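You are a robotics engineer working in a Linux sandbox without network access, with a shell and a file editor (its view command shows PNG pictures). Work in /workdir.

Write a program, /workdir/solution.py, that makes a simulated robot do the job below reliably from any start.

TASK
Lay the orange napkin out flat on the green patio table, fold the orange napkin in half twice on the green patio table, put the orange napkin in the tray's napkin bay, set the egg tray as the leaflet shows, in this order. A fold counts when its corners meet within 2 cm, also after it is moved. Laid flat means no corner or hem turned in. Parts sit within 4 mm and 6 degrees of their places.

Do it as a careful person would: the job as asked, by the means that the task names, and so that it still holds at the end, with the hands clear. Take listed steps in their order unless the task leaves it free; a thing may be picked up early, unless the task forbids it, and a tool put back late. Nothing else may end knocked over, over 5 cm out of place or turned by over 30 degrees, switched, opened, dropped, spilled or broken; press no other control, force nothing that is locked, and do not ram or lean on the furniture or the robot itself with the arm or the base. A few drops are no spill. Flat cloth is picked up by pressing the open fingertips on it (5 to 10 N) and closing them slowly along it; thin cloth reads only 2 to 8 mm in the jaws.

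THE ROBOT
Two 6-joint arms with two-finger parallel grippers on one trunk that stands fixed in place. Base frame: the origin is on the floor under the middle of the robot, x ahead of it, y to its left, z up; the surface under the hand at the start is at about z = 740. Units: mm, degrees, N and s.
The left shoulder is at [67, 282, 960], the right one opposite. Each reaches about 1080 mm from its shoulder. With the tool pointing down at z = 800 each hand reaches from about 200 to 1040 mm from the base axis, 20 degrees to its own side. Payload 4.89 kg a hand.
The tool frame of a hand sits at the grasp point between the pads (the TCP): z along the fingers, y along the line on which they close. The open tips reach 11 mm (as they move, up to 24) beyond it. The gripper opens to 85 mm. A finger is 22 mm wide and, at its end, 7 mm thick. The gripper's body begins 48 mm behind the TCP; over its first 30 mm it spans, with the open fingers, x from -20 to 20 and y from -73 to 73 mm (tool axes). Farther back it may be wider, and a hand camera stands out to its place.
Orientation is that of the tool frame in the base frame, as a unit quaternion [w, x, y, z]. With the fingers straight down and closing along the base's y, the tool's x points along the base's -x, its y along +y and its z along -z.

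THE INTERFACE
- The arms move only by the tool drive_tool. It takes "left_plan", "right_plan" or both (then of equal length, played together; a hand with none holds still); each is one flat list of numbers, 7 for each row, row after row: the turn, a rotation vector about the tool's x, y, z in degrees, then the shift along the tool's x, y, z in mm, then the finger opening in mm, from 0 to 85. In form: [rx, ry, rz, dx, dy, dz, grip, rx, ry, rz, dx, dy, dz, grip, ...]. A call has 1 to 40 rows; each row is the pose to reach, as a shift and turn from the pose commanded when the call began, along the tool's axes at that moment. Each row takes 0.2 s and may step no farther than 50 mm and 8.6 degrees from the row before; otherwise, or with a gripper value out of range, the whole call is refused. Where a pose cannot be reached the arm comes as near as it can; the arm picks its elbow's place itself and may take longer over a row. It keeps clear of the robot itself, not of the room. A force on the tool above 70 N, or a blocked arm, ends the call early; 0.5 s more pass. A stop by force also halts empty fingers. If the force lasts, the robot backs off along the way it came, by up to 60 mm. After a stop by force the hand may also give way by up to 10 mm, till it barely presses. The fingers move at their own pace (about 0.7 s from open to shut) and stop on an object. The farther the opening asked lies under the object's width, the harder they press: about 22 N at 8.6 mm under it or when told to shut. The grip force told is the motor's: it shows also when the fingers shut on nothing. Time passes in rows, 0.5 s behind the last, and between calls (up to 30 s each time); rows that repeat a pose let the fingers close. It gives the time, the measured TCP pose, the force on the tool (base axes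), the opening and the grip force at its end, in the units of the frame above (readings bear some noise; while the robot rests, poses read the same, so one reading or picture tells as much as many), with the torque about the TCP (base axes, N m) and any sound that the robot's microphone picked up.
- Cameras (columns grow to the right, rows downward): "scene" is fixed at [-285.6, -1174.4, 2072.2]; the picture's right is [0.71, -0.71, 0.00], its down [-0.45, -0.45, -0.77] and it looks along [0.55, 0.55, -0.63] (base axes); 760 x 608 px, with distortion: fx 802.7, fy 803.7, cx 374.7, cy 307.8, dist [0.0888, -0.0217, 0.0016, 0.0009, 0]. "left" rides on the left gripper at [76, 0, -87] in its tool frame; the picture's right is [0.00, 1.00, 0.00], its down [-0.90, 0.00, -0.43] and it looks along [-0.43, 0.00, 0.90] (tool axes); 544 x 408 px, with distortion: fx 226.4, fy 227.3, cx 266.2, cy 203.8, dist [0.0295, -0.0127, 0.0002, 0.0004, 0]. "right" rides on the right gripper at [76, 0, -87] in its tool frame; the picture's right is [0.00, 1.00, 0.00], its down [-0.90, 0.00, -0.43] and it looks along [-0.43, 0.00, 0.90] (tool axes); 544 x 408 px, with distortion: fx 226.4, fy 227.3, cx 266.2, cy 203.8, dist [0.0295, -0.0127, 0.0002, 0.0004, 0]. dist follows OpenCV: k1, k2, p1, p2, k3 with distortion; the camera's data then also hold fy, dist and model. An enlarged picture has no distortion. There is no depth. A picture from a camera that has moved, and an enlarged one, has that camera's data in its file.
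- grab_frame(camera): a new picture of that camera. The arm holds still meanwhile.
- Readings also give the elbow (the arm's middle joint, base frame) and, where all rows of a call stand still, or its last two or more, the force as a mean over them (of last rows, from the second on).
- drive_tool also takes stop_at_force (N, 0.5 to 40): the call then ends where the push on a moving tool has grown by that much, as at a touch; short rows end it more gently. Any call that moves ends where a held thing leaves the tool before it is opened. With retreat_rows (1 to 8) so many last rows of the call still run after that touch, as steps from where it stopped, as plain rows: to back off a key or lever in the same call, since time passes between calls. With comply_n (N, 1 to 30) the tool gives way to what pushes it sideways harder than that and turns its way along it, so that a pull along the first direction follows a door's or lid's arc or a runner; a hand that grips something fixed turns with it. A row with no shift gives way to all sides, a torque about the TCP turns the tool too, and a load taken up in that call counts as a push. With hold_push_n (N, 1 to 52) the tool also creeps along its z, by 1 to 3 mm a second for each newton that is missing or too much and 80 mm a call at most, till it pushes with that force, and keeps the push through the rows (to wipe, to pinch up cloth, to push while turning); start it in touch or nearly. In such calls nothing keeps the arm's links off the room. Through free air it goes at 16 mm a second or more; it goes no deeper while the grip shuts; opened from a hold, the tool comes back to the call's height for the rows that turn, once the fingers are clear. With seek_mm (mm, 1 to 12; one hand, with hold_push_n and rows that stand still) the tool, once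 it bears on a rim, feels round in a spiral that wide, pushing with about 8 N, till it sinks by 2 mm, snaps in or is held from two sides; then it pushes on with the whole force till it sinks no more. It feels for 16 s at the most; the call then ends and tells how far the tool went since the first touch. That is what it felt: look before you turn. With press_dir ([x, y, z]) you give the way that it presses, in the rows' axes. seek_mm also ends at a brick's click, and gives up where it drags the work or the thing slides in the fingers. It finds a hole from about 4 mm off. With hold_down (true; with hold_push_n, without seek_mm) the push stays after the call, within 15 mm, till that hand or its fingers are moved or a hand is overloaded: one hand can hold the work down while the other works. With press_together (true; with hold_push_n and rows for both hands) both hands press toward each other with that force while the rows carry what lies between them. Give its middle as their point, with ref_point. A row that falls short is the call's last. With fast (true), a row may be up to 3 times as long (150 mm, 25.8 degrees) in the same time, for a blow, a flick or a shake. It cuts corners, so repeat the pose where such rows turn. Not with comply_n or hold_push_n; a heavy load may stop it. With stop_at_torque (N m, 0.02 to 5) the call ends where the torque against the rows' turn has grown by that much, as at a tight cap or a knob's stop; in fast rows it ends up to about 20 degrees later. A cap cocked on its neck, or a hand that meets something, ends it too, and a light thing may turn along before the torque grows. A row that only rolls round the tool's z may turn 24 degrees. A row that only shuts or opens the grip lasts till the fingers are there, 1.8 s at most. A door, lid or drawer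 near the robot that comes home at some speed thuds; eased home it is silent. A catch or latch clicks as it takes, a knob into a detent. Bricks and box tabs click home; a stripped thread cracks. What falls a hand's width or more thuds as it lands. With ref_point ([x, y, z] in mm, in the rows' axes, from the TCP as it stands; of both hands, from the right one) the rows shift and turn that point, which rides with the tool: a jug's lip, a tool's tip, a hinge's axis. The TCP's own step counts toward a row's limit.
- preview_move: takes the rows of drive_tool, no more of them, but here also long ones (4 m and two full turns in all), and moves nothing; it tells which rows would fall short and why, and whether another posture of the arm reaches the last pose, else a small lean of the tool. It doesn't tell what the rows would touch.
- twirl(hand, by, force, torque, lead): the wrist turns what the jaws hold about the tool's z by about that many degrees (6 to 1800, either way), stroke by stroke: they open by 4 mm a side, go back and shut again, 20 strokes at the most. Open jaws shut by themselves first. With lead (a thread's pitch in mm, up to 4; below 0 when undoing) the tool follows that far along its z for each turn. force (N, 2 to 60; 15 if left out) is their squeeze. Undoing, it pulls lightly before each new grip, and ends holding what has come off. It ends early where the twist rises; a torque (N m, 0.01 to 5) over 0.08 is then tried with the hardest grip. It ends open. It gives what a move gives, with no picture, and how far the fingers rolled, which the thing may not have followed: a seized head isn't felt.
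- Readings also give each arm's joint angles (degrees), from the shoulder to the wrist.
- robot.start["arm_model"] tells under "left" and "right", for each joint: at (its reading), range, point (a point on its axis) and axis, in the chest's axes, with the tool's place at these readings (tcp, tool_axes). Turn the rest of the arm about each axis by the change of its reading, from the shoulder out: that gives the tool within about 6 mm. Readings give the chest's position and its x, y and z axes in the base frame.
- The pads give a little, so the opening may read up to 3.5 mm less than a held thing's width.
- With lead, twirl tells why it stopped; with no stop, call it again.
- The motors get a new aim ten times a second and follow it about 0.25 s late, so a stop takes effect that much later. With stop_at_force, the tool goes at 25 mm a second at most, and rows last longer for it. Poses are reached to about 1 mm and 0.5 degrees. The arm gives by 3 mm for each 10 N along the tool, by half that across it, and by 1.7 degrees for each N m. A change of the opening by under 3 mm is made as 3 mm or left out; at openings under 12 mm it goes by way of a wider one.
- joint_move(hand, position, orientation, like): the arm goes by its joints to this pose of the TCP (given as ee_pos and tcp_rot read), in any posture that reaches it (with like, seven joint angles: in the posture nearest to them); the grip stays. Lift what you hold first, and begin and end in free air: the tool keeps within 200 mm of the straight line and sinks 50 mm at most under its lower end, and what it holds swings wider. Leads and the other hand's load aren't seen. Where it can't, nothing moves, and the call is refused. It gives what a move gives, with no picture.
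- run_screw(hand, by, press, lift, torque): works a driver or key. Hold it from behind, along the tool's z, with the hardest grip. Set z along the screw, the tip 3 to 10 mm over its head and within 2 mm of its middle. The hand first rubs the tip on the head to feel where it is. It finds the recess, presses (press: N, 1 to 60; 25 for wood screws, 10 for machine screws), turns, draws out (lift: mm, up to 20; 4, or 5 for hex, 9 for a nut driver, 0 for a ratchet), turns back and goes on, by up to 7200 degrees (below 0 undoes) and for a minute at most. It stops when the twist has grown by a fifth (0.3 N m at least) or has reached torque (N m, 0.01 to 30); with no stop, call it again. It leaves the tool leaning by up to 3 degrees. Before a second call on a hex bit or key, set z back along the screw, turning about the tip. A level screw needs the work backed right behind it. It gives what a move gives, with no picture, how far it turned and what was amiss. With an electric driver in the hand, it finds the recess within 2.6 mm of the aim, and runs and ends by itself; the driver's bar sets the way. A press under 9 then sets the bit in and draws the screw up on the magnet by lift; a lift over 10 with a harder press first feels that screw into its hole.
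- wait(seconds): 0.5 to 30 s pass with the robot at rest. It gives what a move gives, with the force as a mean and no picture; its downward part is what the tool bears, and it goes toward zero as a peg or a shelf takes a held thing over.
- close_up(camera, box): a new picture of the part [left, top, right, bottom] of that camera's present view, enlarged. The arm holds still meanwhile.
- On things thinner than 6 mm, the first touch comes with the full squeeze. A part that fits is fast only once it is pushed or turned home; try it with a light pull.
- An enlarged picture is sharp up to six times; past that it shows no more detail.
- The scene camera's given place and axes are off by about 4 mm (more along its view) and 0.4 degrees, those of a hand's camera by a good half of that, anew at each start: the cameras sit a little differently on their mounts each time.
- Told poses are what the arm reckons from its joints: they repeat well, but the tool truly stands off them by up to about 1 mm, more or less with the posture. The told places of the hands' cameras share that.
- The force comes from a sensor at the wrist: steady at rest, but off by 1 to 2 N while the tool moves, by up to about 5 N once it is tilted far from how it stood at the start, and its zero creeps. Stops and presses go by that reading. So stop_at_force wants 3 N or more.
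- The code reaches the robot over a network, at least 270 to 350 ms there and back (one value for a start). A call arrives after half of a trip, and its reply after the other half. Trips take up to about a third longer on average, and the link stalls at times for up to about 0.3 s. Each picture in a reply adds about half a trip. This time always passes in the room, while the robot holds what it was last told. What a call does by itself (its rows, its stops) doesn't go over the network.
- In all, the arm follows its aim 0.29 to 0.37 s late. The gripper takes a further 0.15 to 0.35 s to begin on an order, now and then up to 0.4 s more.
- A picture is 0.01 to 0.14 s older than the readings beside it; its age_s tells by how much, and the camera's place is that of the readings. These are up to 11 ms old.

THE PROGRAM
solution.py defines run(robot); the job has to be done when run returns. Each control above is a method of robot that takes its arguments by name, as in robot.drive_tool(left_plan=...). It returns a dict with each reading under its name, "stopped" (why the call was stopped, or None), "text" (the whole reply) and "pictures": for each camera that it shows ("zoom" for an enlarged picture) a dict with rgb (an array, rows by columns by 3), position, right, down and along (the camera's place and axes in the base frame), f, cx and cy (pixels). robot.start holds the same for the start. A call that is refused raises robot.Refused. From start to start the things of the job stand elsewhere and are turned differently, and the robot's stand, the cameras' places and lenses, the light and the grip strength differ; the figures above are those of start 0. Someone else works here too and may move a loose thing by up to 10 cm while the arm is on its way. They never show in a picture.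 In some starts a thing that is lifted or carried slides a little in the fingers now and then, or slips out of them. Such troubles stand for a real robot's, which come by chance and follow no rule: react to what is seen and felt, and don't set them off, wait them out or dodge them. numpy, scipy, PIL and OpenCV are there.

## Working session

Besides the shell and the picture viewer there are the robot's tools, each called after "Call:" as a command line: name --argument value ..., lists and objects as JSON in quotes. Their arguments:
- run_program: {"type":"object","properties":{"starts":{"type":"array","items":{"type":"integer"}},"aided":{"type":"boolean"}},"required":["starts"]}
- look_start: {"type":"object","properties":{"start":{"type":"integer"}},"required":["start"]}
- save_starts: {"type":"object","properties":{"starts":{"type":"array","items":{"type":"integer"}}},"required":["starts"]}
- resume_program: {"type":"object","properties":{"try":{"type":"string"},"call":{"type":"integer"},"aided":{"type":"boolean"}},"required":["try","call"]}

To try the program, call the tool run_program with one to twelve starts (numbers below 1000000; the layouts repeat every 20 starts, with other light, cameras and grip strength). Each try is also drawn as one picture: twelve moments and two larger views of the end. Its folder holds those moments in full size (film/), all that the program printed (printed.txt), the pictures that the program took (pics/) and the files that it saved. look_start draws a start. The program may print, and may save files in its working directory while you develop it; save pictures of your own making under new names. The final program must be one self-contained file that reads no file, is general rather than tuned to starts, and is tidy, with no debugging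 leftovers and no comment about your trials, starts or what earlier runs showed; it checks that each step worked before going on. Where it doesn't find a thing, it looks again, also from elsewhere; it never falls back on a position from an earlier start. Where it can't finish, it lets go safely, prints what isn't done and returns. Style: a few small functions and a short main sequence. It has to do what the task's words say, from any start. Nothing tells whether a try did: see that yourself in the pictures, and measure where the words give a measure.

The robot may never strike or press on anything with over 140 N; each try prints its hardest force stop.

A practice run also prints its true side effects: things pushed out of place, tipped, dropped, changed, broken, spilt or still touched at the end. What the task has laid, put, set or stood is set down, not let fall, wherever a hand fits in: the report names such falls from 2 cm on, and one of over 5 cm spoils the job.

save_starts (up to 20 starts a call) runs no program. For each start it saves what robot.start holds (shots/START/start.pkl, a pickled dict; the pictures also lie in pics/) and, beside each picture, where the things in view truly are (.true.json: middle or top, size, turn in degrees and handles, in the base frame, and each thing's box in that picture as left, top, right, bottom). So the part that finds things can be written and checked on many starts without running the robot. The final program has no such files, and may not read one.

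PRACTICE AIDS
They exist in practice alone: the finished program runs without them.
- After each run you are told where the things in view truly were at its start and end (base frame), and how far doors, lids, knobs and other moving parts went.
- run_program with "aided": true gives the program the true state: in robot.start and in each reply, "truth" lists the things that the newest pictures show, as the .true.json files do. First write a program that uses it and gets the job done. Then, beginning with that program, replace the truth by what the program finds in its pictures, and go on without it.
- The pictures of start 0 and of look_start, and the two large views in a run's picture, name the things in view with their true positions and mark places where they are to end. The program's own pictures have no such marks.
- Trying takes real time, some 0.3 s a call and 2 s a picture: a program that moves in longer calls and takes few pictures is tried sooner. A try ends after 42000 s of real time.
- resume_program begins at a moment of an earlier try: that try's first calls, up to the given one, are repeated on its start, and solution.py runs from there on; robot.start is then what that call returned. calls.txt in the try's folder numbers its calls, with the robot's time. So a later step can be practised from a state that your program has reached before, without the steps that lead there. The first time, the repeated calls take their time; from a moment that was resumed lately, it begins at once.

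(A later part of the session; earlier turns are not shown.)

```bash
cd /workdir && cat src/d_fold.py && cat e13.py && cat src/dev.py && cat /tmp/k.py && cat fake.py
```

```text
# ---------------------------------------------------------------- folding the napkin

HALF = NAPKIN / 2
FOLD_TOLERANCE = 14.0
ATTEMPTS = 4
ARC = (0.22, 0.22)


def flap(layers):
    """How far inside an edge the fingertips are when they hold it."""
    return PINCHES[layers][0] - 9


def see_corner(arms, site, hand, sheet, signs):
    """Where a corner of the sheet lies now, or None if the table is bare there."""
    corner = sheet.corners[signs]
    plan = Map(arms.picture(hand, box_points(corner - 55, corner + 55)), corner - 38, corner + 38)
    points = plan.xy[cloth_in(plan, site.tray)] @ sheet.axes.T * signs
    found = points[points.sum(1) > points.sum(1).max() - 30].max(0) * signs @ sheet.axes if len(points) > 200 else None
    log('   corner', hand, signs, len(points), None if found is None else (rnd(found), rnd(found - corner)))
    return found


class Fold:
    """The bringing of the sheet's edge that faces along an axis onto the opposite one.
    Each hand has its side of that edge, how far from the corner it grips and lands, and a sideways lean."""

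    def __init__(self, sheet, axis, layers, plans):
        self.sheet, self.layers, self.normal = sheet, layers, sheet.axes[axis]
        self.starts, self.ends, self.grips, self.targets, self.splay = {}, {}, {}, {}, {}
        for hand, (side, grips, lands, yaw, splay) in plans.items():
            self.starts[hand], self.ends[hand] = ((side, end) if axis else (end, side) for end in (1, -1))
            self.grips[hand] = (*sheet.spot(self.starts[hand], axis, grips), closing_yaw(self.normal, yaw))
            self.targets[hand] = sheet.spot(self.ends[hand], axis, lands)[0] + flap(layers) * self.normal
            self.splay[hand] = splay * sheet.axes[1 - axis]

    def pose(self, hand, degrees, lean=0):
        """A hand's pose so far along the arc, its fingers leaning more and more with the cloth."""
        point, normal, yaw = self.grips[hand]
        start, end = point - (flap(self.layers) + 6) * normal, self.targets[hand]
        cos, sin = direction(degrees)
        height = 7 + 3 * self.layers * min(1, degrees / 45) + dist(start, end) * (ARC[0] * (1 - abs(cos)) + ARC[1] * sin)
        tip = at((start + end) / 2 + cos * (start - end) / 2, TABLE_Z + height)
        return by_tip(tip, leaning(yaw, self.splay[hand] + lean * np.clip((degrees - 45) / 105, 0, 1) * normal))

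    def swing(self, arms, first, last):
        """Go along the arc. Gives whether both hands still hold the cloth."""
        leans = {h: next((lean for lean in (36, 30, 24) if spare_reach(h, *self.pose(h, 180, lean)[:2]) < CRAMPED), 18) for h in HANDS}
        steps = np.linspace(first, last, abs(last - first) // 15 + 1)[1:]
        arms.move(*({h: self.pose(h, degrees, leans[h]) for h in HANDS} for degrees in steps), step=20)
        return all(map(arms.holds, HANDS))

    def turn_over(self, arms, site):
        """Lift the pinched edge and put it back if a layer stays behind; else lay it on the corners where they lie by then."""
        if not self.swing(arms, 0, 45) or any(see_corner(arms, site, h, self.sheet, self.starts[h]) is not None for h in HANDS):
            self.swing(arms, 15, 0)
            return
        if self.swing(arms, 45, 135):
            for hand, signs in self.ends.items():
                corner = see_corner(arms, site, hand, self.sheet, signs)
                if corner is not None and dist(corner, self.sheet.corners[signs]) < 30:
                    self.targets[hand] += corner - self.sheet.corners[signs]
            self.swing(arms, 135, 180)
        slip_off(arms, HANDS)


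def slip_off(arms, hands, opening=22):
    """Raise the upper finger and draw both off the cloth along their length."""
    def path(hand):
        closing, along = arms.rotation(hand).apply([[0, 1, 0], [0, 0, 1]])
        opened = arms.position(hand) + (opening - 14) / 2 * np.sign(closing[2]) * closing
        return [opened] * 2 + [opened - 30 * along + rise * UP for rise in (-5, 35, 85)]
    SNAP(arms)
    paths = {h: path(h) for h in hands}
    arms.move({h: (paths[h][0], None, opening) for h in hands}, rest=2)
    arms.move(*({h: (paths[h][k], None, None) for h in hands} for k in range(1, 5)), step=20)


def first_fold(arms, site, sheet):
    """Bring the far hem onto the near one."""
    fold = Fold(sheet, 0, 1, {h: (SIDE[h], INSET + 2, INSET - 1, -90 * SIDE[h], 0) for h in HANDS})
    if pinch(arms, fold.grips):
        fold.turn_over(arms, site)


def second_fold(arms, site, sheet):
    """Bring the left end onto the right one. The hand at the near corner leans back to make room for the other."""
    near = RIGHT if sheet.middle[1] > 105 else LEFT
    far = OTHER[near]
    fold = Fold(sheet, 1, 2, {near: (-1, 26, 32, 0, 29), far: (1, 15, 7, 0, 0)})
    arms.go(far, *park_pose(far))
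    if pinch(arms, {near: fold.grips[near]}, 2):
        arms.move({near: (arms.position(near) + 7 * UP, None, None)}, {near: fold.pose(near, 3)})
        if pinch(arms, {far: fold.grips[far]}, 2):
            fold.turn_over(arms, site)


def carry_to_bay(arms, site, sheet):
    """Take the folded napkin by the middle of its last crease and draw it over the tray's rim into the bay."""
    point, normal = sheet.middle + sheet.size[1] / 2 * sheet.axes[1], sheet.axes[1]
    if not pinch(arms, {LEFT: (point, normal, closing_yaw(normal, 0))}, 4):
        return
    out = site.tray.axes[1]
    start, end = arms.position(LEFT)[:2], site.tray.bay + (HALF / 2 - flap(4) + 6) * out

    def pose(xy, height, lean, turn=0):
        return {LEFT: by_tip(at(xy, TABLE_Z + height), tool(closing_yaw(out, 0) + turn, lean, heading(-out) + turn))}
    if CARRY == 0:
        arms.move(pose(start, 30, 0), pose(start - 30 * out, 190, 0), pose(end - 270 * out, 185, 0), pose(end - 240 * out, 148, 5), step=25, rest=3)
        path = ((150, 135, 10), (110, 105, 15), (70, 65, 22), (35, 36, 25), (0, 22, 25))
    else:
        arms.move(pose(start, 30, 5), pose(start + 30 * out, 90, 15, -15), pose((start + end - 220 * out) / 2, 100, 15, -40), pose(end - 250 * out, 100, 15, -20), step=20)
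        path = ((170, 100, 15), (110, 90, 15), (70, 65, 22), (35, 36, 25), (0, 22, 25))
    if arms.holds(LEFT):
        arms.move(*(pose(end - back * out, height, lean) for back, height, lean in path), step=18)
        slip_off(arms, [LEFT], 28)


def see_bay(arms, tray):
    """The napkin in the bay as a sheet, or None."""
    arms.bring(LEFT, look_pose(arms, LEFT, at(tray.bay, TRAY_FLOOR_Z), 380))
    outline = napkin_in(Map(arms.picture(LEFT, box_points(tray.bay - 150, tray.bay + 150)), tray.bay - 150, tray.bay + 150, TRAY_FLOOR_Z + 3), tray)
    return None if outline is None else Sheet(outline)


def pat_corners(arms, sheet):
    """Stroke the loose corners of the napkin in the bay outward with shut fingertips."""
    out = unit(-sheet.axes.sum(0))

    def pose(short, height):
        return {LEFT: by_tip(at(sheet.corners[-1, -1] - short * out, TRAY_FLOOR_Z + height), tool(closing_yaw(out, 0)), 0)}
    arms.move(pose(58, 130), pose(58, 20))
    arms.move(pose(50, 14), pose(32, 10), pose(21, 7), pose(17, 3), step=5, rest=2)
    arms.move(pose(17, 130))


def try_fold(arms, site, fold, sheet, size):
    """Make a fold, again if the sheet was left as it lay. Gives the sheet and whether it is now of that size."""
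    for _ in range(4):
        fold(arms, site, sheet)
        let_go(arms, site)
        before, sheet = sheet, Sheet(see_napkin(arms, site))
        if sheet.measures(size, FOLD_TOLERANCE):
            return sheet, True
        if not sheet.measures(before.size, FOLD_TOLERANCE) or dist(sheet.middle, before.middle) > 30:
            break
    return sheet, False


def stow_once(arms, site, hint):
    """Lay the napkin flat, fold it twice and put it into the bay. Gives the sheet as it was last seen, and whether all went well."""
    sheet = flatten(arms, site, hint)
    for fold, size in ((first_fold, (HALF, NAPKIN)), (second_fold, (HALF, HALF))):
        sheet, folded = try_fold(arms, site, fold, sheet, size)
        if not folded:
            return sheet, False
    carry_to_bay(arms, site, sheet)
    let_go(arms, site)
    stowed = see_bay(arms, site.tray)
    if stowed is None:
        return sheet, False
    pat_corners(arms, stowed)
    return see_bay(arms, site.tray), True


def stow_napkin(arms, site):
    hint = None
    for _ in range(ATTEMPTS):
        sheet, done = stow_once(arms, site, hint)
        if done:
            return
        hint = sheet.corners[-1, -1]
    raise Unfinished("the napkin is not folded and in its bay")
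SIG={(661.4, 318.4, 1016.4): 0, (642.9, 143.5, 979.0): 1, (655.6, 328.9, 1056.8): 2, (672.7, 306.1, 1072.4): 3, (613.9, 310.4, 990.2): 4, (543.1, 138.9, 1015.9): 5, (552.1, 95.3, 1077.9): 6, (627.2, 311.7, 995.7): 7, (541.4, 351.0, 1037.6): 8, (686.5, 239.6, 998.1): 9, (615.8, 383.3, 997.6): 10, (530.6, 181.1, 1079.8): 11, (676.9, 254.5, 1052.2): 12, (554.4, 79.7, 1001.2): 13, (550.3, 231.7, 1052.6): 14, (576.0, 162.8, 1059.8): 15, (561.5, 323.3, 1031.6): 16, (645.3, 361.6, 1061.3): 17, (696.1, 243.6, 979.9): 18, (671.6, 174.3, 1019.0): 19}
FOLD_TOLERANCE=26.
def SNAP(arms):
    arms.robot.grab_frame(camera='scene')
def run(robot):
    global CARRY,ARC
    s=SIG[min(SIG,key=lambda k:np.linalg.norm(np.array(k)-robot.start['left_ee_pos']))]
    i=[0,2,10,12,13,16,18,19,1,7,6,9].index(s)
    robot=Spy(robot); arms=Arms(robot); T=true_T(robot.start)
    site=Site(arms); calibrate_left(arms,site); clear_lane(arms,site); hint=None
    robot.limit=6000
    try:
        for c in range(9):
            CARRY=(i+c)%2; ARC=((0.22,0.22),(0.36,0.11))[(i//2+c)%2]; PINCHES[2]=((34,1.4,14),(39,1.4,14),(34,1.4,8))[(i//4+c)%3]
            log('CYCLE',c,CARRY,ARC,PINCHES[2])
            sheet,done=stow_once(arms,site,hint); hint=sheet.corners[-1,-1]; print(done,end=' ')
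            if _t.time()-robot.t0>4500: break
    except Unfinished as e: log('UNFINISHED',e); print(e)
    leave(arms,site)


# ================= DEV
import time as _t, pickle as _pk
_LOG = open('log.txt', 'a')
def log(*a): print(*a, file=_LOG, flush=True)
def truth(rep, name): return [t for t in rep.get('truth', []) if t['name'] == name]
def rnd(v, n=0): return np.round(np.array(v, float), n).tolist() if n else np.round(np.array(v, float)).astype(int).tolist()
class Spy:
    def __init__(s, r):
        s.r = r; s.start = dict(r.start); s.Refused = r.Refused; s.n = 0; s.limit = 1e9; s.t0 = _t.time(); s.last_truth = r.start; s.now = r.start
        if 'left_ee_pos' not in s.start: s.start.update({k: v for k, v in s.wait(seconds=0.5).items() if k != 'pictures'})
        if not all(c in (s.start.get('pictures') or {}) for c in ('left', 'right', 'scene')):
            pics = {}; tr = []
            for c in ('left', 'right', 'scene'):
                rep = s.grab_frame(camera=c); pics[c] = rep['pictures'][c]; tr += rep.get('truth') or []
            s.start['pictures'] = pics; s.start['truth'] = tr
    def __getattr__(s, name):
        def call(**kw):
            if _t.time() - s.t0 > s.limit: s.limit = 1e9; raise Unfinished('dev time limit')
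            rep = getattr(s.r, name)(**kw); s.n += 1
            import sys
            f = sys._getframe(1); names = []
            while f and len(names) < 2:
                if f.f_code.co_name not in ('play', 'move', 'go', 'picture', 'wrap', '<lambda>'): names.append(f.f_code.co_name)
                f = f.f_back
            if 'time' in rep:
                s.now = rep
                hs = [h for h in HANDS if h + '_plan' in kw] or HANDS
                log(f"#{s.n} {names[0]} t={rep['time']} r={_t.time()-s.t0:.0f}", *[f"{h[0].upper()}{rnd(rep[h+'_ee_pos'],1)} F{rnd(rep[h+'_contact_force'],1)} w{rep[h+'_width']} g{rep[h+'_grasp_force']}" for h in hs], ('STOP ' + rep['stopped'][:100].replace('the force on the tool changed by as much as was asked','touch').split('; the comm')[0].split('; the c')[0]) if rep['stopped'] else '',
                    *([str(rnd(truth(rep, 'orange napkin')[0]['own_corners']))] if truth(rep, 'orange napkin') and names[0] in ('swing', 'carry_to_bay', 'pinch', 'slip_off', 'second_fold') else []), *([f"M{rnd(rep[h+'_moment'],2)}" for h in hs] if names[0] == 'pinch' else []),
                    *[l[:200] for l in rep['text'].split('\n') if not any(l.startswith(k) for k in ('time', 'left_', 'right_', 'chest', 'left joints', 'right joints', 'stopped'))])
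            else:
                nap = truth(rep, 'orange napkin'); s.last_truth = rep
                log(f"#{s.n} {names[0]} {name}", *([rnd(nap[0]['own_corners']), nap[0]['lies_open'], nap[0]['top_z']] if nap else []))
                for k, p in rep['pictures'].items():
                    near = [(t['name'], rnd(t['centre']), t.get('tilt'), t.get('yaw')) for t in rep.get('truth') or [] if 'tilt' in t and dist(t['centre'], p['position']) < 60]
                    if near and p['position'][2] < 1050: log('   TRUE', *near)
                    d = {a: b for a, b in p.items() if a != 'rgb'}; d['truth'] = rep.get('truth'); d['who'] = names; d['green'] = table_colour(s.start['pictures'][kw['camera']]['rgb']) if 'green' not in s.start and kw['camera'] in (s.start.get('pictures') or {}) else None; d['cam'] = kw.get('camera'); d['tcp'] = {h: (s.now[h + '_ee_pos'], s.now[h + '_tcp_rot']) for h in HANDS}
                    d['png'] = cv2.imencode('.png', np.ascontiguousarray(p['rgb'][..., ::-1]))[1].tobytes()
                    _pk.dump(d, open(f'v{s.n:03d}.pkl', 'wb'))
            return rep
        return call
def true_T(rep):
    for name, key, off in (('green patio table', 'top', (0, 0)), ('egg tray', 'centre', (-142, 338)), ("tray's napkin bay", 'top', (-81, 338))):
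        if truth(rep, name): return np.array([*(np.array(truth(rep, name)[0][key][:2]) - off), 740.0])
exec(open('/workdir/fake.py').read())
DRAG=50
for T in [(680,120),(680,70),(730,-80),(830,120),(880,-80),(880,120)]:
    s=FSite(T); f,l=s.front,s.lane; m=s.spread[0]
    for flip in (0,1):
        r=Fake(); a=Arms(r); a.move({h:park_pose(h) for h in HANDS})
        outs=[poly((f+125,l-100),(f+220,l-10),(f+150,l+250),(f+30,l-10))[::1] , poly((f+40,l-10),(f+290,l-210),(f+290,l+160))]
        if flip: outs.insert(0,poly((f+125,l-60),(f+220,l-30),(f+150,l+250),(f+30,l-30)))
        def see_napkin(arms,site):
            low, high = np.array([site.front - 25, site.lane - 260]), np.array([site.front + 450, site.lane + 220]); busy=arms.holds(LEFT)
            pose=look_pose(arms,RIGHT if busy else LEFT,at((low + high) / 2 - [40 * busy, 70 * busy], TABLE_Z),520)
            arms.move({RIGHT:pose}) if busy else arms.bring(LEFT,pose)
            return outs.pop(0) if busy else None
        see_napkin(a,s); take_corner(a,s,rect(f+150,f+300,l-80,l+80),None); spread_from_corner(a,s); let_go(a,s); see_napkin(a,s)
        if not flip:
            flat=rect(m-157,m+158,l-157,l+158)
            spread_by_hem(a,s,flat); let_go(a,s); see_napkin(a,s); smooth_corners(a,Sheet(flat)); see_napkin(a,s)
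            first_fold(a,Sheet(flat)); let_go(a,s); see_napkin(a,s); second_fold(a,Sheet(rect(m-157,m,l-157,l+158))); let_go(a,s)
            for v in (((0,1),1,0),((-1,-1),0,-135),((-1,0),0,180),((1,1),1,45)):
                see_napkin(a,s); carry_to_bay(a,Sheet(rect(m-157,m,l-157,l)),s.tray,*v); let_go(a,s)
        report((T,flip),r)
"""kinematic fake robot: IK error and arm clearance along what the program commands"""
exec(open('/workdir/kin.py').read())
def log(*a): pass
def rnd(v,n=0): return np.round(np.array(v,float),n).tolist()
def SNAP(a): pass
for n in ('b_site','c_cloth','d_fold','e_parts'): exec(open(f'/workdir/src/{n}.py').read())
ST=pickle.load(open('/workdir/shots/0/start.pkl','rb'))
class Fake:
    def __init__(s):
        s.start=dict(ST); s.r=dict(ST); s.q={h:None for h in HANDS}; s.worst={}
        s.pose={h:(np.array(ST[h+'_ee_pos']),Rotation.from_quat(np.roll(ST[h+'_tcp_rot'],-1))) for h in HANDS}
        for h in HANDS: s.q[h]=ik(h,*s.pose[h])[0]
    def drive_tool(s,**k):
        f=sys._getframe(1)
        while f.f_code.co_name in ('play','move','go','bring'): f=f.f_back
        name=f.f_code.co_name+('/'+f.f_back.f_code.co_name if f.f_code.co_name in('pinch','slip_off') else ''); base=dict(s.pose); plans={h:np.reshape(k[h+'_plan'],(-1,7)) for h in HANDS if h+'_plan' in k}
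        for h,p in plans.items():
            d=np.diff(np.vstack([np.zeros(7),p]),axis=0); assert np.linalg.norm(d[:,3:6],axis=1).max()<50,name
            rs=[Rotation.identity()]+[Rotation.from_rotvec(r,degrees=True) for r in p[:,:3]]; assert max((a.inv()*b).magnitude() for a,b in zip(rs,rs[1:]))<math.radians(8.6),name
        for i in range(len(next(iter(plans.values())))):
            w=s.worst.setdefault(name,[0,999,0,None]); stop=False
            for h,p in plans.items():
                pos,rot=base[h][0]+base[h][1].apply(p[i,3:6]),base[h][1]*Rotation.from_rotvec(p[i,:3],degrees=True)
                if 'stop_at_force' in k and pos[2]<764.5: pos[2]=764.5
                s.pose[h]=(pos,rot); q,e=ik(h,pos,rot,s.q[h]); sp=spare_reach(h,pos,rot); q=s.q[h] if e>20 else q; e=max(-sp+8,sp-650,e if 10<sp<640 else 0); w[2]=max(w[2],np.abs(q-s.q[h]).max()); s.q[h]=q
                if e>w[0]: w[0]=e; w[3]=(h[0],rnd(pos),rnd(q))
                s.r[h+'_ee_pos']=pos; s.r[h+'_tcp_rot']=np.roll(rot.as_quat(),1); s.r[h+"_width"]=max(p[i,6],2.0*("smooth" not in name))
            w[1]=min(w[1],clearance(s.q[LEFT],s.q[RIGHT])[0])
        s.r['stopped']=None; return dict(s.r)
class FSite:
    def __init__(s,T): s.front,s.lane=T[0]-355,T[1]+10; s.spread=np.array([.88*s.front+246,s.lane]); s.tray=Tray(np.array(T)+[-142,338],0,(0,0))
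def poly(*p):
    p=np.array(p,float); return np.vstack([np.linspace(a,b,100,endpoint=False) for a,b in zip(p,np.roll(p,-1,0))])
def rect(x0,x1,y0,y1): return poly((x0,y0),(x1,y0),(x1,y1),(x0,y1))
def report(T,r,lim=25):
    print(T,*[f"\n    {k}: err {v[0]:.0f} {v[3] if v[0]>1.5 else ''} clear {v[1]:.0f} dq {v[2]:.0f}" for k,v in r.worst.items() if v[0]>1.5 or v[1]<lim or v[2]>22])
```

```bash
cd /workdir && cat src/b_site.py src/f_main.py && cat nap.py dec.py fl.py lg.py sheets.py mk.sh ed.py
```

```text
# ---------------------------------------------------------------- the table and the tray

TRAY_HALF, BAY_HALF = np.array([173.0, 112.0]), 103.0
TRAY_RIM_Z, INSERT_Z, TRAY_FLOOR_Z = 766.0, 758.0, 746.0
LOOK_Z = 890.0
COLOURS = {  # the height at which a colour mostly shows, the least width of a part of it, and its test
    "blue": (782, 26, lambda m: m.blue - m.red > 0.25),
    "pale": (776, 24, lambda m: (m.red > 0.08) & (m.red < 0.33) & (m.blue > 0.0) & (m.light > -0.03)),
    "dark": (786, 14, lambda m: (m.red > 0.09) & (m.red < 0.3) & (m.blue > 0.06) & (m.light < -0.08)),
    "ochre": (768, 26, lambda m: (m.red - m.blue > 0.4) & (m.red < 0.6) & (m.blue < -0.12) | (m.red > 0.3) & (m.light < -0.9)),
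}


class Tray:
    """The tray's middle and axes: the first points from the holes to the bay, the second to the left."""

    def __init__(self, point, turn, offset):
        self.axes = np.array([direction(turn), direction(turn + 90)])
        self.middle = point - np.asarray(offset) @ self.axes
        self.bay = self.spot((61, 0))

    def spot(self, offset):
        return self.middle + np.asarray(offset) @ self.axes

    def covers(self, xy, margin=0):
        return (np.abs((xy - self.middle) @ self.axes.T) < TRAY_HALF + margin).all(-1)


class Thing:
    """Something small that stands about, as far as an overview tells."""

    def __init__(self, colour, xy):
        self.colour, self.xy, self.floor, self.top = colour, xy, TABLE_Z, TABLE_Z + 57
        self.kind, self.placed, self.likeness = None, False, {}


class Site:
    """What is known of the table: its front edge, the tray, the lane and the spot for the napkin, and the things beside it."""

    def __init__(self, arms):
        self.things = []
        self.tray, self.front = find_tray(arms)
        self.lane = self.tray.middle[1] - 328
        self.spread = np.array([0.88 * self.front + 246, self.lane])

    def survey(self, arms, hand, shift=(0, 0)):
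        """Look over one hand's part of the table and note anew what stands there."""
        low, high = np.array([[-20, -640], [520, 230]] if hand == RIGHT else [[-20, -330], [520, 600]]) + [self.front, self.lane]
        target = np.array([self.front + 225, self.lane + (-260 if hand == RIGHT else 160)]) + shift
        arms.bring(hand, look_pose(arms, hand, at(target, TABLE_Z), 560))
        self.note(arms.picture(hand, box_points((low[0], target[1] - 340), (high[0], target[1] + 340))), low, high)

    def note(self, view, low, high):
        self.things = [thing for thing in self.things if thing.placed]
        self.ground = Map(view, low, high, cell=2.0)
        free = morph(self.ground.table, cv2.MORPH_CLOSE, 5)
        for thing, outline in things_in(view, low, high, self.tray):
            if all(dist(thing.xy, other.xy) > 30 for other in self.things if other.placed):
                self.things.append(thing)
                free |= morph(self.ground.filled(outline), cv2.MORPH_DILATE, 13) & ~self.tray.covers(self.ground.xy)
        self.distance = 2 * cv2.distanceTransform(np.pad(morph(free, cv2.MORPH_CLOSE, 5), 1).astype(np.uint8), cv2.DIST_L2, 5)[1:-1, 1:-1]

    def room(self, xy, but=None):
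        """How far a point of the table is from whatever else is there."""
        row, column = np.clip((xy - self.ground.low) / 2, 0, np.array(self.distance.shape) - 1).astype(int)
        return min([self.distance[row, column]] + [dist(xy, thing.xy) - 24 for thing in self.things if thing is not but])

    def highest(self, start, end, but):
        """The top of the highest thing near a straight way."""
        way = np.linspace(start[:2], end[:2], 30)
        return max([TRAY_RIM_Z] + [t.top for t in self.things if t is not but and np.linalg.norm(way - t.xy, axis=1).min() < 70])

    def free_spot(self, thing, near, room, allowed):
        """The allowed spot with so much room that lies nearest to a point; failing that, a tighter one."""
        spots = [xy for xy in self.ground.xy[::7, ::7].reshape(-1, 2) if allowed(xy)]
        if not spots:
            raise Unfinished("there is no room on the table")
        return min(spots, key=lambda xy: dist(xy, near) + 25 * max(0, room - self.room(xy, thing)))


def things_in(view, low, high, tray):
    """The small coloured things that a view shows on the table or in the tray, each with its outline on the table."""
    for colour, (z, least, test) in COLOURS.items():
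        plan = Map(view, low, high, z, 1.5)
        for outline in plan.blobs(morph(test(plan), cv2.MORPH_OPEN, 5), 170):
            middle, short, long, _ = box_of(outline)
            if long > 85 or short < least or not low[0] + 32 < middle[0] < high[0] - 42:
                continue
            inside = plan.filled(outline)
            ring = morph(inside, cv2.MORPH_DILATE, 15) & ~morph(inside, cv2.MORPH_DILATE, 7)
            if plan.table[ring].mean() > 0.45 or (tray.covers(middle, -10) and colour != "ochre"):
                thing, hollow = Thing(colour, middle), (plan.light[inside] < -0.7).mean()
                thing.likeness = {"egg": short - 37, "salt": 37 - short, "honey": hollow - 0.05, "lid": 0.05 - hollow}
                yield thing, view["position"][:2] + (outline - view["position"][:2]) * (view["position"][2] - TABLE_Z) / (view["position"][2] - z)


def tray_in(view):
    """The tray, found by its dark insert, or None."""
    plan = Map(view, (200, -150), (1100, 750), INSERT_Z, 1.5)
    insert = morph((plan.red > 0.28) & (plan.blue > -0.07) & (plan.light < 0.05), cv2.MORPH_OPEN, 3)
    for outline in plan.blobs(morph(insert, cv2.MORPH_CLOSE, 3), 11000):
        middle, short, long, turn = box_of(outline)
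        if abs(short - 122) < 22 and abs(long - 206) < 22:
            return Tray(middle, turn % 180 - 90, (-103, 0))
    return None


def find_tray(arms):
    """The tray, from afar and then from near by, and the x of the table's front edge."""
    for target in ((530, 320), (700, 320), (480, 200), (620, 480)):
        arms.bring(LEFT, look_pose(arms, LEFT, at(target, TABLE_Z), 580))
        tray = tray_in(arms.picture(LEFT))
        if tray:
            arms.go(LEFT, *look_pose(arms, LEFT, at(tray.spot((-130, 0)), TABLE_Z), 360))
            view = arms.picture(LEFT)
            tray = tray_in(view) or tray
            ground = Map(view, tray.middle - [400, 330], tray.middle - [150, 120])
            rows = morph(ground.table, cv2.MORPH_CLOSE, 9).mean(1) > 0.3
            return tray, ground.xy[np.flatnonzero(~rows).max(initial=0), 0, 0] + 4
    raise Unfinished("the tray is not to be seen")


def look_down(arms, hand, xy, yaw):
    """An enlarged picture from straight above a point, or from as nearly above it as the arm reaches."""
    rotation = tool(yaw)
    position = at(xy - rotation.apply(arms.mount[hand]["position"] - arms.mount_error[hand])[:2], LOOK_Z)
    while spare_reach(hand, position) < 12:
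        position -= 10 * at(unit((position - arm_base(hand))[:2]), 0)
    arms.bring(hand, (position, rotation, None if arms.holds(hand) else OPEN))
    return arms.picture(hand, box_points(xy - 55, xy + 55, TABLE_Z + 35))


def calibrate(arms, hand, measure):
    """Measure one spot with the hand turned both ways: half the difference is the camera's offset on its mount."""
    first, second = measure(90), measure(-90)
    if first is None or second is None or dist(first, second) > 16:
        return False
    arms.mount_error[hand] += tool(90).inv().apply(at((first - second) / 2, 0))
    return True


# ---------------------------------------------------------------- the job

def leave(arms, site):
    """Set down whatever is still held and take the hands away."""
    for hand in HANDS:
        if arms.holds(hand) and arms.width(hand) > 10:
            arms.go(hand, at(arms.position(hand), TABLE_Z + 20), step=4, stop_at_force=3)
            withdraw(arms, hand, arms.width(hand) + 15)
    if site:
        let_go(arms, site)
    arms.move({h: park_pose(h) for h in HANDS})


def run(robot):
    arms, site = Arms(robot), None
    try:
        site = Site(arms)
        calibrate_left(arms, site)
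        clear_lane(arms, site)
        stow_napkin(arms, site)
        set_tray(arms, site)
    except (Unfinished, robot.Refused) as trouble:
        print("Not finished:", trouble)
    leave(arms, site)
#!/usr/bin/env python
import sys,re,ast,numpy as np,itertools
for run in sys.argv[1:]:
    print('==',run); last=None; steps=[]
    for l in open(f'/workdir/runs/{run}/log.txt'):
        m=re.match(r'#(\d+) (\S+)',l)
        if not m: continue
        if m[2] in ('turn_over','carry_to_bay','smooth_corners','second_fold','lay_across','slip_off') and ' t=' in l and (not steps or steps[-1]!=m[2]): steps.append(m[2])
        k=re.search(r'(\[\[.*\]\]) (\S+) (\S+)',l)
        if k and ('turn_over' in steps or 'carry_to_bay' in steps):
            c=np.array(ast.literal_eval(k[1]),float)
            d=sorted(np.linalg.norm(a-b) for a,b in itertools.combinations(c,2))
            kind='carry' if 'carry_to_bay' in steps else 'fold2' if 'second_fold' in steps else 'fold1'
            print(' ',m[1],kind,m[2],k[1].replace(' ',''),k[2],k[3],'pairs',[round(x) for x in d[:2]] if kind=='fold1' else round(d[-1]))
        if k and m[2] in('see_napkin','see_bay'): steps=[]
#!/usr/bin/env python
import sys,re,ast,numpy as np
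R=[]
for run in sys.argv[1:]:
    L=open(f'/workdir/runs/{run}/log.txt').read().split('\n')
    for i,l in enumerate(L):
        if ' SNAP ' not in l or 'turn_over' not in L[i-1]: continue
        C=lambda l:np.array(ast.literal_eval(re.search(r'(\[\[.*\]\])',l)[1]),float)
        j=max(k for k in range(i) if L[k].startswith('   sheet')); k=min([k for k in range(i,len(L)) if L[k].startswith('   sheet')]+[10**9])
        if k>1e8 or float(L[j].split()[4])<0.8: continue
        seen,t0,t1,t2=C(L[j]),C(L[j-1]),C(l),C(L[k-1])
        idx=[int(np.linalg.norm(t0[:,:2]-s,axis=1).argmin()) for s in seen]
        hp={h:np.array(ast.literal_eval(re.search(h+r'(\[.*?\])',L[i-1])[1])) for h in 'LR'}
        for side,h,near,far in((-1,'R',0,2),(1,'L',1,3)):
            a,b=idx[near],idx[far]; f=lambda v:np.array([v[0],-side*v[1]])
            row=[*f(t0[a,:2]-seen[near]),t0[a,2]-740,*f(t0[b,:2]-seen[far]),t0[b,2]-740,*f(t1[b,:2]-seen[near]),t1[b,2]-740,*f(t2[b,:2]-seen[near]),t2[b,2]-740,*f(t2[a,:2]-t0[a,:2]),*f(t2[b,:2]-t2[a,:2])]
            R.append(row); print(run[9:].rjust(3),h,*[f'{v:4.0f}'+(' |' if n in(2,5,8,11,13) else '') for n,v in enumerate(row)])
print('      near true-seen | far true-seen  | held - seen near | freed - seen near | static moved | result   (x, inward, z)')
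for f in(np.mean,np.std): print('     ',*[f'{v:4.0f}'+(' |' if n in(2,5,8,11,13) else '') for n,v in enumerate(f(R,0))])
#!/usr/bin/env python
import sys,re
for run in sys.argv[1:]:
    print('==',run); out=''; prev=None; L=open(f'/workdir/runs/{run}/log.txt').read().split('\n')
    for i,l in enumerate(L):
        m=re.match(r'#(\d+) (\S+)',l)
        if m: n=m[1]
        if l.startswith('   sheet'): out+=f"\n{n}: S{l.split()[4]} "
        elif l.startswith(('   tail','   neigh')): out+=l.strip().replace(', ',',').replace('neighbour','nb')+' '
        elif m and ' t=' in l:
            w=''.join(f"{h}{x}" for h,x in re.findall(r'([LR])\[[^F]*F\S+ \S+ \S+ w(\S+)',l) if float(x)<12)
            nxt=re.match(r'#(\d+) (\S+)',L[i+1])
            if m[2] in('pinch','lay_tail','lay_across','turn_over','smooth_corners','carry_to_bay') and (not nxt or nxt[2]!=m[2]): out+=f"{m[2][:8]}({w}) "
            if 'STOP' in l and 'touch' not in l: out+='<'+l.split('STOP')[1].strip()[:46]+'> '
            if 'out of reach' in l: out+='<reach> '
    print(out.strip())
#!/usr/bin/env python
"""lg.py run from to : compact log"""
import sys,re
run,a,b=sys.argv[1],int(sys.argv[2]),int(sys.argv[3]); n=0; skip=sys.argv[4] if len(sys.argv)>4 else None
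for l in open(f'/workdir/runs/{run}/log.txt'):
    m=re.match(r'#(\d+)',l)
    if m: n=int(m[1])
    if a<=n<=b and not (skip and re.search(skip,l)):
        l=re.sub(r'[LR]\[4(29|30|31)\.\d, -?4(79|80|81)\.\d, 10(5[789]|6[01])\.\d\] F\S+ \S+ \S+ w\S+ g\S+','',l)
        l=re.sub(r' r=\d+','',l).replace(', ',',').replace('stopped in row ','row').replace(' (left hand)','').replace(' (right hand)','')
        print(re.sub(r' +',' ',l).rstrip()[:210])
#!/usr/bin/env python
"""sheets.py out cols  run:call ... : top-down maps of napkin views with true corners"""
exec(open('/workdir/vw.py').read()); src('b_site','c_cloth')
tiles=[]
for a in sys.argv[3:]:
    run,n=a.split(':'); d=loadv(f'/workdir/runs/{run}/v{int(n):03d}.pkl')
    nap=[t for t in d['truth'] if t['name']=='orange napkin'][0]; c=np.array(nap['own_corners']); m=np.array(nap['centre'][:2]) if 'centre' in nap else c[:,:2].mean(0)
    half=int(__import__('os').environ.get('H',0)) or (130 if nap['lies_open']<0.4 else 190); cell=half/190
    xy=np.stack(np.meshgrid(m[0]+half-cell*np.arange(380),m[1]+half-cell*np.arange(380),indexing='ij'),-1)
    px=project(d,np.dstack([xy,np.full((380,380),745.)])).astype(np.float32)
    im=cv2.remap(d['rgb'],px,None,cv2.INTER_CUBIC)
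    for i,p in enumerate(c):
        q=d['position']+(p-d['position'])*(745-d['position'][2])/(p[2]-d['position'][2])
        u=(int((m[1]+half-q[1])/cell),int((m[0]+half-q[0])/cell)); cv2.circle(im,u,3,(0,0,255),-1); cv2.putText(im,str(i),(u[0]+3,u[1]-3),0,.4,(0,0,255),1)
    cv2.putText(im,a.replace('_start','/'),(3,14),0,.5,(255,255,255),1); tiles.append(im)
save(sys.argv[1],tiles,int(sys.argv[2]))
#!/bin/bash
# mk.sh [experiment.py]: build solution.py; with an experiment the dev hooks are appended
cd /workdir; if [ -z "$1" ]; then cat src/[a-z]_*.py > solution.py; else cat src/[a-z]_*.py src/dev.py $1 > solution.py; fi; python -m py_compile solution.py; date
def sub(f,a,b):
    f='/workdir/src/'+{'A':'a_base','B':'b_site','C':'c_cloth','D':'d_fold','P':'e_parts','M':'f_main'}.get(f,f)+'.py'
    s=open(f).read(); assert s.count(a)==1,(f,a,s.count(a)); open(f,'w').write(s.replace(a,b))
def subdef(f,name,new):
    import re
    f='/workdir/src/'+{'A':'a_base','B':'b_site','C':'c_cloth','D':'d_fold','P':'e_parts','M':'f_main'}.get(f,f)+'.py'
    s=open(f).read(); m=re.search(r'^(def|class) '+name+r'\b.*?(?=\n\n\n|\n?\Z)',s,re.S|re.M); assert m,name
    open(f,'w').write(s[:m.start()]+new.strip('\n')+s[m.end():] if new.strip() else s[:m.start()]+s[m.end():].lstrip('\n'))
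```

```bash
cd /workdir && cat src/e_parts.py
```

```text
# ---------------------------------------------------------------- the parts

class Kind:
    """A round part: its profile, the height at which it is gripped, how far the tips go past that, and how it lies."""

    def __init__(self, colour, profile, grip, past, width, lying):
        self.colour, self.grip, self.past, self.width, self.lying = colour, grip, past, width, lying
        self.height = profile[-1][0]
        self.points = np.array([at(radius * direction(turn), z - grip) for z, radius in profile for turn in range(0, 360, 9)])

    def tilted(self, lean):
        """Its surface points, from the gripping point, when its top leans by a level vector in degrees."""
        return Rotation.from_rotvec(at(across(lean), 0), degrees=True).apply(self.points)

    def rise(self, tilt):
        """How high its gripping point is when it rests so tilted."""
        return -self.tilted((tilt, 0))[:, 2].min()

    def body(self, xy, floor, tilt=0.0, toward=0.0):
        return self.tilted(tilt * direction(toward)) + at(xy, floor + self.rise(tilt))


EGG = [(28 * (1 - c), 21.2 * s * (1 + 0.15 * c) * (1 + 0.065 * c * c)) for c, s in map(direction, range(0, 181, 10))]
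POT = [(0, 15), (35, 15), (46, 12), (52, 7), (54, 2)]
KINDS = {
    "cup": Kind("blue", [(0, 19), (37, 23), (44, 23)], 39, 10, 46, 84),
    "egg": Kind("pale", EGG, 24, 6, 43, 103),
    "honey": Kind("ochre", [(0, 22), (44, 22)], 32, 12, 44, 90),
    "lid": Kind("ochre", [(0, 17), (7, 23), (11, 23), (32, 7)], 26, 7, 15, None),
    "salt": Kind("pale", POT, 32, 12, 30, 90),
    "pepper": Kind("dark", [(z, 0.9 * radius) for z, radius in POT], 32, 12, 30, 90),
}
YAWS = range(-90, 91, 15)
HOLES = {"left": (-72, 69, 20), "right": (-72, -69, 20), "middle": (-78, 0, 23), "front left": (-134, 40, 16), "front right": (-134, -40, 16)}
LEAFLET = [  # part, hole, height of its foot over the tray's floor, yaw of the hand
    ("cup", "left", 0, 0), ("cup", "right", 0, 0), ("egg", "left", 34, 0), ("egg", "right", 34, 0),
    ("honey", "middle", 0, 90), ("lid", "middle", 37, 90), ("salt", "front left", 0, 0), ("pepper", "front right", 0, 0),
]


def identify(view, thing):
    """Find a thing again in a close view and tell its kind and pose. Gives whether it showed well and in the middle."""
    (z, _, test), floor = COLOURS[thing.colour], thing.floor
    plan = Map(view, thing.xy - 70, thing.xy + 70, z, 0.7)
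    outlines = plan.blobs(morph(morph(test(plan), cv2.MORPH_OPEN, 7), cv2.MORPH_CLOSE, 7), 170)
    thing.kind = None
    if not outlines:
        return False
    outline = min(outlines, key=lambda o: dist(o.mean(0), thing.xy) - area(o) ** 0.5 / 2)
    blob, (middle, _, _, turn) = plan.filled(outline), box_of(outline)
    thing.xy, off = middle, dist(middle, thing.xy)
    if off > 16:
        return False

    def shadow(points):
        flat = view["position"][:2] + (points - view["position"])[:, :2] * ((z - view["position"][2]) / (points[:, 2] - view["position"][2]))[:, None]
        return cv2.convexHull(flat.astype(np.float32))[:, 0].astype(float)
    guesses, hollow = [], np.percentile(plan.light[blob], 15) < -0.75
    for name, kind in KINDS.items():
        poses = [(0, 0)] + [(kind.lying, turn + 90 * k) for k in range(4 if kind.lying else 0)]
        for tilt, toward in poses if kind.colour == thing.colour and not (hollow and name == "lid") else ():
            xy = 2 * middle - box_of(shadow(kind.body(middle, floor, tilt, toward)))[0]
            mask = plan.filled(shadow(kind.body(xy, floor, tilt, toward)))
            guesses.append(((mask & blob).sum() / (mask | blob).sum() + 0.05 * (tilt == 0), name, tilt, (*xy, floor, toward)))
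    best = 0.75
    for overlap, name, tilt, start in sorted(guesses, reverse=True)[:3]:
        values, share = fit(view, lambda v: KINDS[name].body(v[:2], v[2], tilt, v[3]), start, (4, 2, 1.2))
        score = overlap + share - abs(values[2] - floor) / 100
        log('   guess', name, tilt, rnd(values, 1), round(overlap, 2), round(share, 2), round(score, 2))
        if score > best:
            best, thing.kind, thing.tilt, thing.xy, thing.toward = score, name, tilt, values[:2], values[3]
    return thing.kind is not None


def best_grasp(site, hand, thing, xy, yaws=YAWS):
    """The yaw and forward lean of the hand that reach a point and leave the fingers most room."""
    def merit(grasp):
        yaw, lean = grasp
        room = min(site.room(xy + out * direction(yaw + 90), thing) for out in (-48, -34, 34, 48))
        return min(room, 30) - abs(yaw) / 30 - lean / 2 + 5 * min(0, spare_reach(hand, at(xy, 830), tool(yaw, lean, yaw)) - 15)
    return max(itertools.product(yaws, (0, 14, 26)), key=merit)


def look_yaw(site, hand, xy, wanted):
    """A yaw near the wanted one at which a hand that looks down at a point is in reach and short of the leaflet."""
    def cost(yaw):
        tcp = at(xy + 76 * direction(yaw), LOOK_Z)
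        return abs(yaw - wanted) / 15 + max(0, tcp[0] - site.front - 435) + max(0, 15 - spare_reach(hand, tcp))
    return min(range(-135, 136, 15), key=cost)


def examine(arms, site, hand, thing, yaw=None):
    """Look at a thing from above, following it if it isn't quite there. Gives its place if it is a part."""
    for _ in range(3):
        before, thing.floor = thing.xy, INSERT_Z - 6 if site.tray.covers(thing.xy) else TABLE_Z
        view = look_down(arms, hand, before, look_yaw(site, hand, before, best_grasp(site, hand, thing, before)[0]) if yaw is None else yaw)
        if identify(view, thing):
            return thing.xy
        if dist(before, thing.xy) < 8:
            break
    return None


def hand_for(xy):
    return LEFT if xy[1] > -200 and spare_reach(LEFT, at(xy, 830)) > 80 else RIGHT


def find_part(arms, site, name):
    """A loose part of this kind, just measured by the hand that is to take it."""
    for looker, shift in ((None, None), (RIGHT, (0, 0)), (LEFT, (0, 0)), (RIGHT, (70, -150)), (LEFT, (70, 150)), (RIGHT, (-60, 130))):
        if looker:
            site.survey(arms, looker, shift)
        loose = [t for t in site.things if t.colour == KINDS[name].colour and not t.placed and t.kind in (name, None)]
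        for thing in sorted(loose, key=lambda t: (t.kind is None, t.likeness.get(name, 0) < 0, -t.xy[1])):
            hand = hand_for(thing.xy)
            if examine(arms, site, hand, thing) is None:
                site.things.remove(thing)
                break
            if thing.kind == name:
                return hand, thing
    raise Unfinished(f"the {name} is not to be seen")


def hold_pose(kind, point, yaw, lean=0.0, back=0.0, grip=None):
    rotation = tool(yaw, lean, yaw)
    return by_tip(point + (kind.past - back) * rotation.apply(UP), rotation, grip, kind.width)


def withdraw(arms, hand, opening):
    """Open the fingers, draw them back along their length and rise."""
    arms.go(hand, grip=opening)
    clear = arms.position(hand) - 45 * arms.rotation(hand).apply(UP)
    arms.move({hand: (clear, None, None)}, {hand: (at(clear, LOOK_Z), None, None)}, step=30)


def gripped(arms, hand, kind):
    return abs(arms.width(hand) - kind.width + 1.5) < 4.5


def pick(arms, hand, thing, yaw, lean=0.0):
    kind = KINDS[thing.kind]
    point, opening = at(thing.xy, thing.floor + kind.rise(thing.tilt)), kind.width + 18
    above = hold_pose(kind, point, yaw, lean, 45, opening)
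    arms.move({hand: (at(above[0], max(above[0][2], LOOK_Z - 15)), above[1], opening)}, {hand: above}, step=30)
    blocked = arms.move(*({hand: hold_pose(kind, point, yaw, lean, back)} for back in (40, 0)), step=5, stop_at_force=5)
    if not blocked:
        arms.go(hand, grip=max(kind.width - 10, 0))
    if blocked or not gripped(arms, hand, kind):
        withdraw(arms, hand, opening)
        return False
    return True


def carry(arms, site, hand, thing, point, yaw, lean=0.0):
    """Take the held part over whatever is in the way to just above a point. Gives whether it is still held."""
    kind, start = KINDS[thing.kind], arms.position(hand)
    end, rotation, _ = hold_pose(kind, point + 18 * UP, yaw, lean)
    z = max(site.highest(start, end, thing) + kind.grip + 30, end[2], start[2] + 20)
    arms.move({hand: (at(start, z), None, None)}, {hand: (at(end, z), rotation, None)}, {hand: (end, None, None)}, step=28)
    return gripped(arms, hand, kind)


def lower(arms, hand, kind, point, yaw, lean=0.0, beyond=1.0):
    """Lower the held part till it touches or is there. Gives how far above the point it stopped."""
    end, rotation, _ = hold_pose(kind, point, yaw, lean)
    arms.move(*({hand: (at(end, z), rotation, None)} for z in (arms.position(hand)[2] - 1, end[2] - beyond)), step=1.7, stop_at_force=3)
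    return arms.position(hand)[2] - end[2]


def put_down(arms, site, hand, thing, spot, tilt, yaw, lean):
    """Set the held part on a spot of the table."""
    kind = KINDS[thing.kind]
    point = at(spot, TABLE_Z + kind.rise(tilt))
    if carry(arms, site, hand, thing, point, yaw, lean):
        lower(arms, hand, kind, point, yaw, lean, 1 if thing.floor == TABLE_Z else 8)
        thing.xy = spot
    withdraw(arms, hand, kind.width + 16)


def shift_part(arms, site, hand, thing, spot):
    """Move a part to a spot of the table. One that lies is laid with its top to the left."""
    yaw, lean = best_grasp(site, hand, thing, thing.xy, [(thing.toward + 90) % 180 - 90] if thing.tilt else YAWS)
    if thing.tilt:
        end_yaw = wrapped(90 + yaw - thing.toward)
    else:
        end_yaw = yaw if lean else best_grasp(site, hand, thing, spot)[0]
    if pick(arms, hand, thing, yaw, lean):
        put_down(arms, site, hand, thing, spot, thing.tilt, end_yaw, lean)


def stand_up(arms, site, thing):
    """Stand up a part that lies with its top to the left."""
    if pick(arms, LEFT, thing, wrapped(thing.toward + 180), 31):
        put_down(arms, site, LEFT, thing, thing.xy, 0, 90, 31 - thing.tilt)


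def clear_lane(arms, site):
    """Move the parts that stand in the napkin's way to the right end of the table."""
    def aside(xy):
        return site.lane - 570 < xy[1] < site.lane - 315 and spare_reach(RIGHT, at(xy, 830)) > 30
    strangers, calibrated = [], False
    for _ in range(14):
        site.survey(arms, RIGHT)
        close = [t for t in site.things if -290 < t.xy[1] - site.lane < 200 and all(dist(t.xy, xy) > 25 for xy in strangers)]
        if not calibrated and site.things:
            mark = min(site.things, key=lambda t: dist(t.xy, arm_base(RIGHT)) + 500 * (t.colour != "blue"))
            calibrated = calibrate(arms, RIGHT, lambda yaw: examine(arms, site, RIGHT, mark, yaw))
        if not close:
            return
        for thing in sorted(close, key=lambda t: t.xy[1]):
            noted = thing.xy
            if examine(arms, site, RIGHT, thing) is None:
                strangers.append(noted)
                break
            shift_part(arms, site, RIGHT, thing, site.free_spot(thing, thing.xy, 62, aside))
    raise Unfinished("there is no room for the napkin")


def handy_spot(site, thing):
    """A roomy spot in the middle of the table, which both hands reach."""
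    def between(xy):
        return hand_for(xy) == LEFT and spare_reach(RIGHT, at(xy, 830)) > 30
    return site.free_spot(thing, np.array([site.front + 130, site.lane - 50]), 110 if thing.tilt else 80, between)


def fetch(arms, site, name):
    """Find a part and make it ready for the left hand: in its reach and, unless it is an egg, upright."""
    for _ in range(8):
        hand, thing = find_part(arms, site, name)
        awkward = thing.tilt and (abs(wrapped(thing.toward - 90)) > 30 or site.room(thing.xy, thing) < 90)
        if hand == RIGHT or awkward or site.tray.covers(thing.xy):
            shift_part(arms, site, hand, thing, handy_spot(site, thing))
        elif thing.tilt and name != "egg":
            stand_up(arms, site, thing)
        else:
            return thing
    raise Unfinished(f"the {name} could not be picked up")


def see_hole(arms, site, hole, yaw):
    """The exact place of an empty hole, by the edges of its mouth and of its floor, or None."""
    *offset, radius = HOLES[hole]
    xy, score = site.tray.spot(offset), 0
    view = look_down(arms, LEFT, xy, yaw)
    for z in (INSERT_Z, TRAY_FLOOR_Z):
        plan = Map(view, xy - 40, xy + 40, z, 0.2)
        image = np.dstack([plan.red, plan.blue, 0.4 * plan.light])
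        for turn in range(0, 360, 5):
            inner, outer = (np.round(140 + r * direction(turn) / 0.2).astype(int) for r in (radius - 0.5, radius + 0.5))
            step = image[inner[0]:, inner[1]:][:121, :121] - image[outer[0]:, outer[1]:][:121, :121]
            score = score + np.minimum(np.linalg.norm(step, axis=2), 0.15)
    found = plan.xy[140:261, 140:261].reshape(-1, 2)[cv2.GaussianBlur(score, (0, 0), 1).argmax()]
    log('   hole', hole, rnd(found, 1), rnd(found - site.tray.middle, 1), round(score.max() / np.median(score), 1))
    if score.max() < 2.6 * np.median(score):
        return None
    site.tray = Tray(found, heading(site.tray.axes[0]), offset)
    return found


def calibrate_left(arms, site):
    for _ in range(3):
        if calibrate(arms, LEFT, lambda yaw: see_hole(arms, site, "middle", yaw)):
            return
        site.tray = find_tray(arms)[0]
    raise Unfinished("the tray's holes are not to be seen")


def see_placed(arms, name, xy, foot, yaw):
    """The exact place of a part that should stand upright at this place and height, or None."""
    view = look_down(arms, LEFT, xy, yaw)
    values, share = fit(view, lambda v: KINDS[name].body(v[:2], v[2]), (*xy, foot), (4, 2, 1.2))
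    log('   placed', name, rnd(values, 1), rnd(values - [*xy, foot], 1), share)
    return values[:2] if share > 0.35 and dist(values, xy) < 3.5 and -22 < values[2] - foot < 9 else None


def see_lean(arms, egg):
    """Measure from two sides how an egg leans in its cup. Gives whether it is there."""
    kind, mount = KINDS["egg"], arms.mount[LEFT]
    point, lean = at(egg.xy, egg.floor + kind.grip), egg.tilt * direction(egg.toward)
    for yaw in (90, 0):
        rotation, side = tool(yaw, 20, yaw), direction(yaw + 90)
        arms.go(LEFT, point - rotation.apply(mount["position"] + 210 * mount["along"]), rotation, OPEN)
        view = arms.picture(LEFT, box_points(egg.xy - 55, egg.xy + 55, point[2]))
        values, share = fit(view, lambda v: kind.tilted(lean + v[3] * side) + v[:3], (*point, 0), (5, 3, 1.5, 1.2))
        log('   lean', yaw, rnd(values - [*point, 0], 1), share)
        if share < 0.45 or dist(values, point) > 12:
            return False
        lean = lean + values[3] * side
    egg.tilt, egg.toward = np.linalg.norm(lean), heading(lean)
    return True


def straighten(arms, egg):
    """Turn an egg in its cup, grip by grip, till it stands straight. Gives whether it does."""
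    kind = KINDS["egg"]
    for _ in range(6):
        if not see_lean(arms, egg):
            return False
        if egg.tilt < 3.5:
            return True
        yaw = (egg.toward + 90) % 180 - 90
        half = min(egg.tilt / 2, 26) * round(direction(yaw) @ direction(egg.toward))
        if pick(arms, LEFT, egg, yaw, -half):
            point = at(egg.xy, egg.floor + kind.grip)
            arms.move(*({LEFT: hold_pose(kind, point + 10 * UP, yaw, lean)} for lean in (-half, half)), step=10)
            lower(arms, LEFT, kind, point, yaw, half, 2)
            withdraw(arms, LEFT, kind.width + 12)
            egg.tilt -= 2 * abs(half)
    return False


def seat(arms, kind, point, yaw, lean):
    """Lower the held part home; where it meets a rim, lift it and try a little aside. Gives whether it went in."""
    for shift in [(0, 0)] + [1.3 * direction(turn) for turn in (0, 180, 120, 300, 240, 60)]:
        arms.go(LEFT, *hold_pose(kind, point + at(shift, 16), yaw, lean))
        short = lower(arms, LEFT, kind, point + at(shift, 0), yaw, lean)
        log('   lower', round(short, 1), rnd(arms.position(LEFT)[:2] - point[:2], 1))
        if short < 5:
            return True
    return False


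def set_part(arms, site, name, hole, rise, yaw, under):
    """Set one part into its hole, or onto the part that is in that hole. Gives the part."""
    kind, foot = KINDS[name], TRAY_FLOOR_Z + rise
    for _ in range(6):
        thing = fetch(arms, site, name)
        xy = see_placed(arms, under.kind, site.tray.spot(HOLES[hole][:2]), TRAY_FLOOR_Z, yaw) if under else see_hole(arms, site, hole, yaw)
        if xy is None:
            site.tray = find_tray(arms)[0]
            continue
        grasp, lean = ((thing.toward, -38), 26) if thing.tilt else (best_grasp(site, LEFT, thing, thing.xy)[:1], 0)
        point = at(xy, foot + kind.grip)
        if not pick(arms, LEFT, thing, *grasp):
            continue
        if not (carry(arms, site, LEFT, thing, point, yaw, lean) and seat(arms, kind, point, yaw, lean)):
            put_down(arms, site, LEFT, thing, handy_spot(site, thing), thing.tilt, grasp[0], -38 if thing.tilt else 0)
            continue
        withdraw(arms, LEFT, kind.width + 12)
        thing.xy, thing.floor, thing.tilt, thing.toward = xy, foot, max(thing.tilt - 64, 0), yaw
        if straighten(arms, thing) if name == "egg" else see_placed(arms, name, xy, foot, yaw) is not None:
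            thing.placed, thing.top = True, foot + kind.height
            return thing
    raise Unfinished(f"the {name} is not in its place")


def set_tray(arms, site):
    site.survey(arms, RIGHT)
    holes = {}
    for name, hole, rise, yaw in LEAFLET:
        holes[hole] = set_part(arms, site, name, hole, rise, yaw, holes.get(hole))
```

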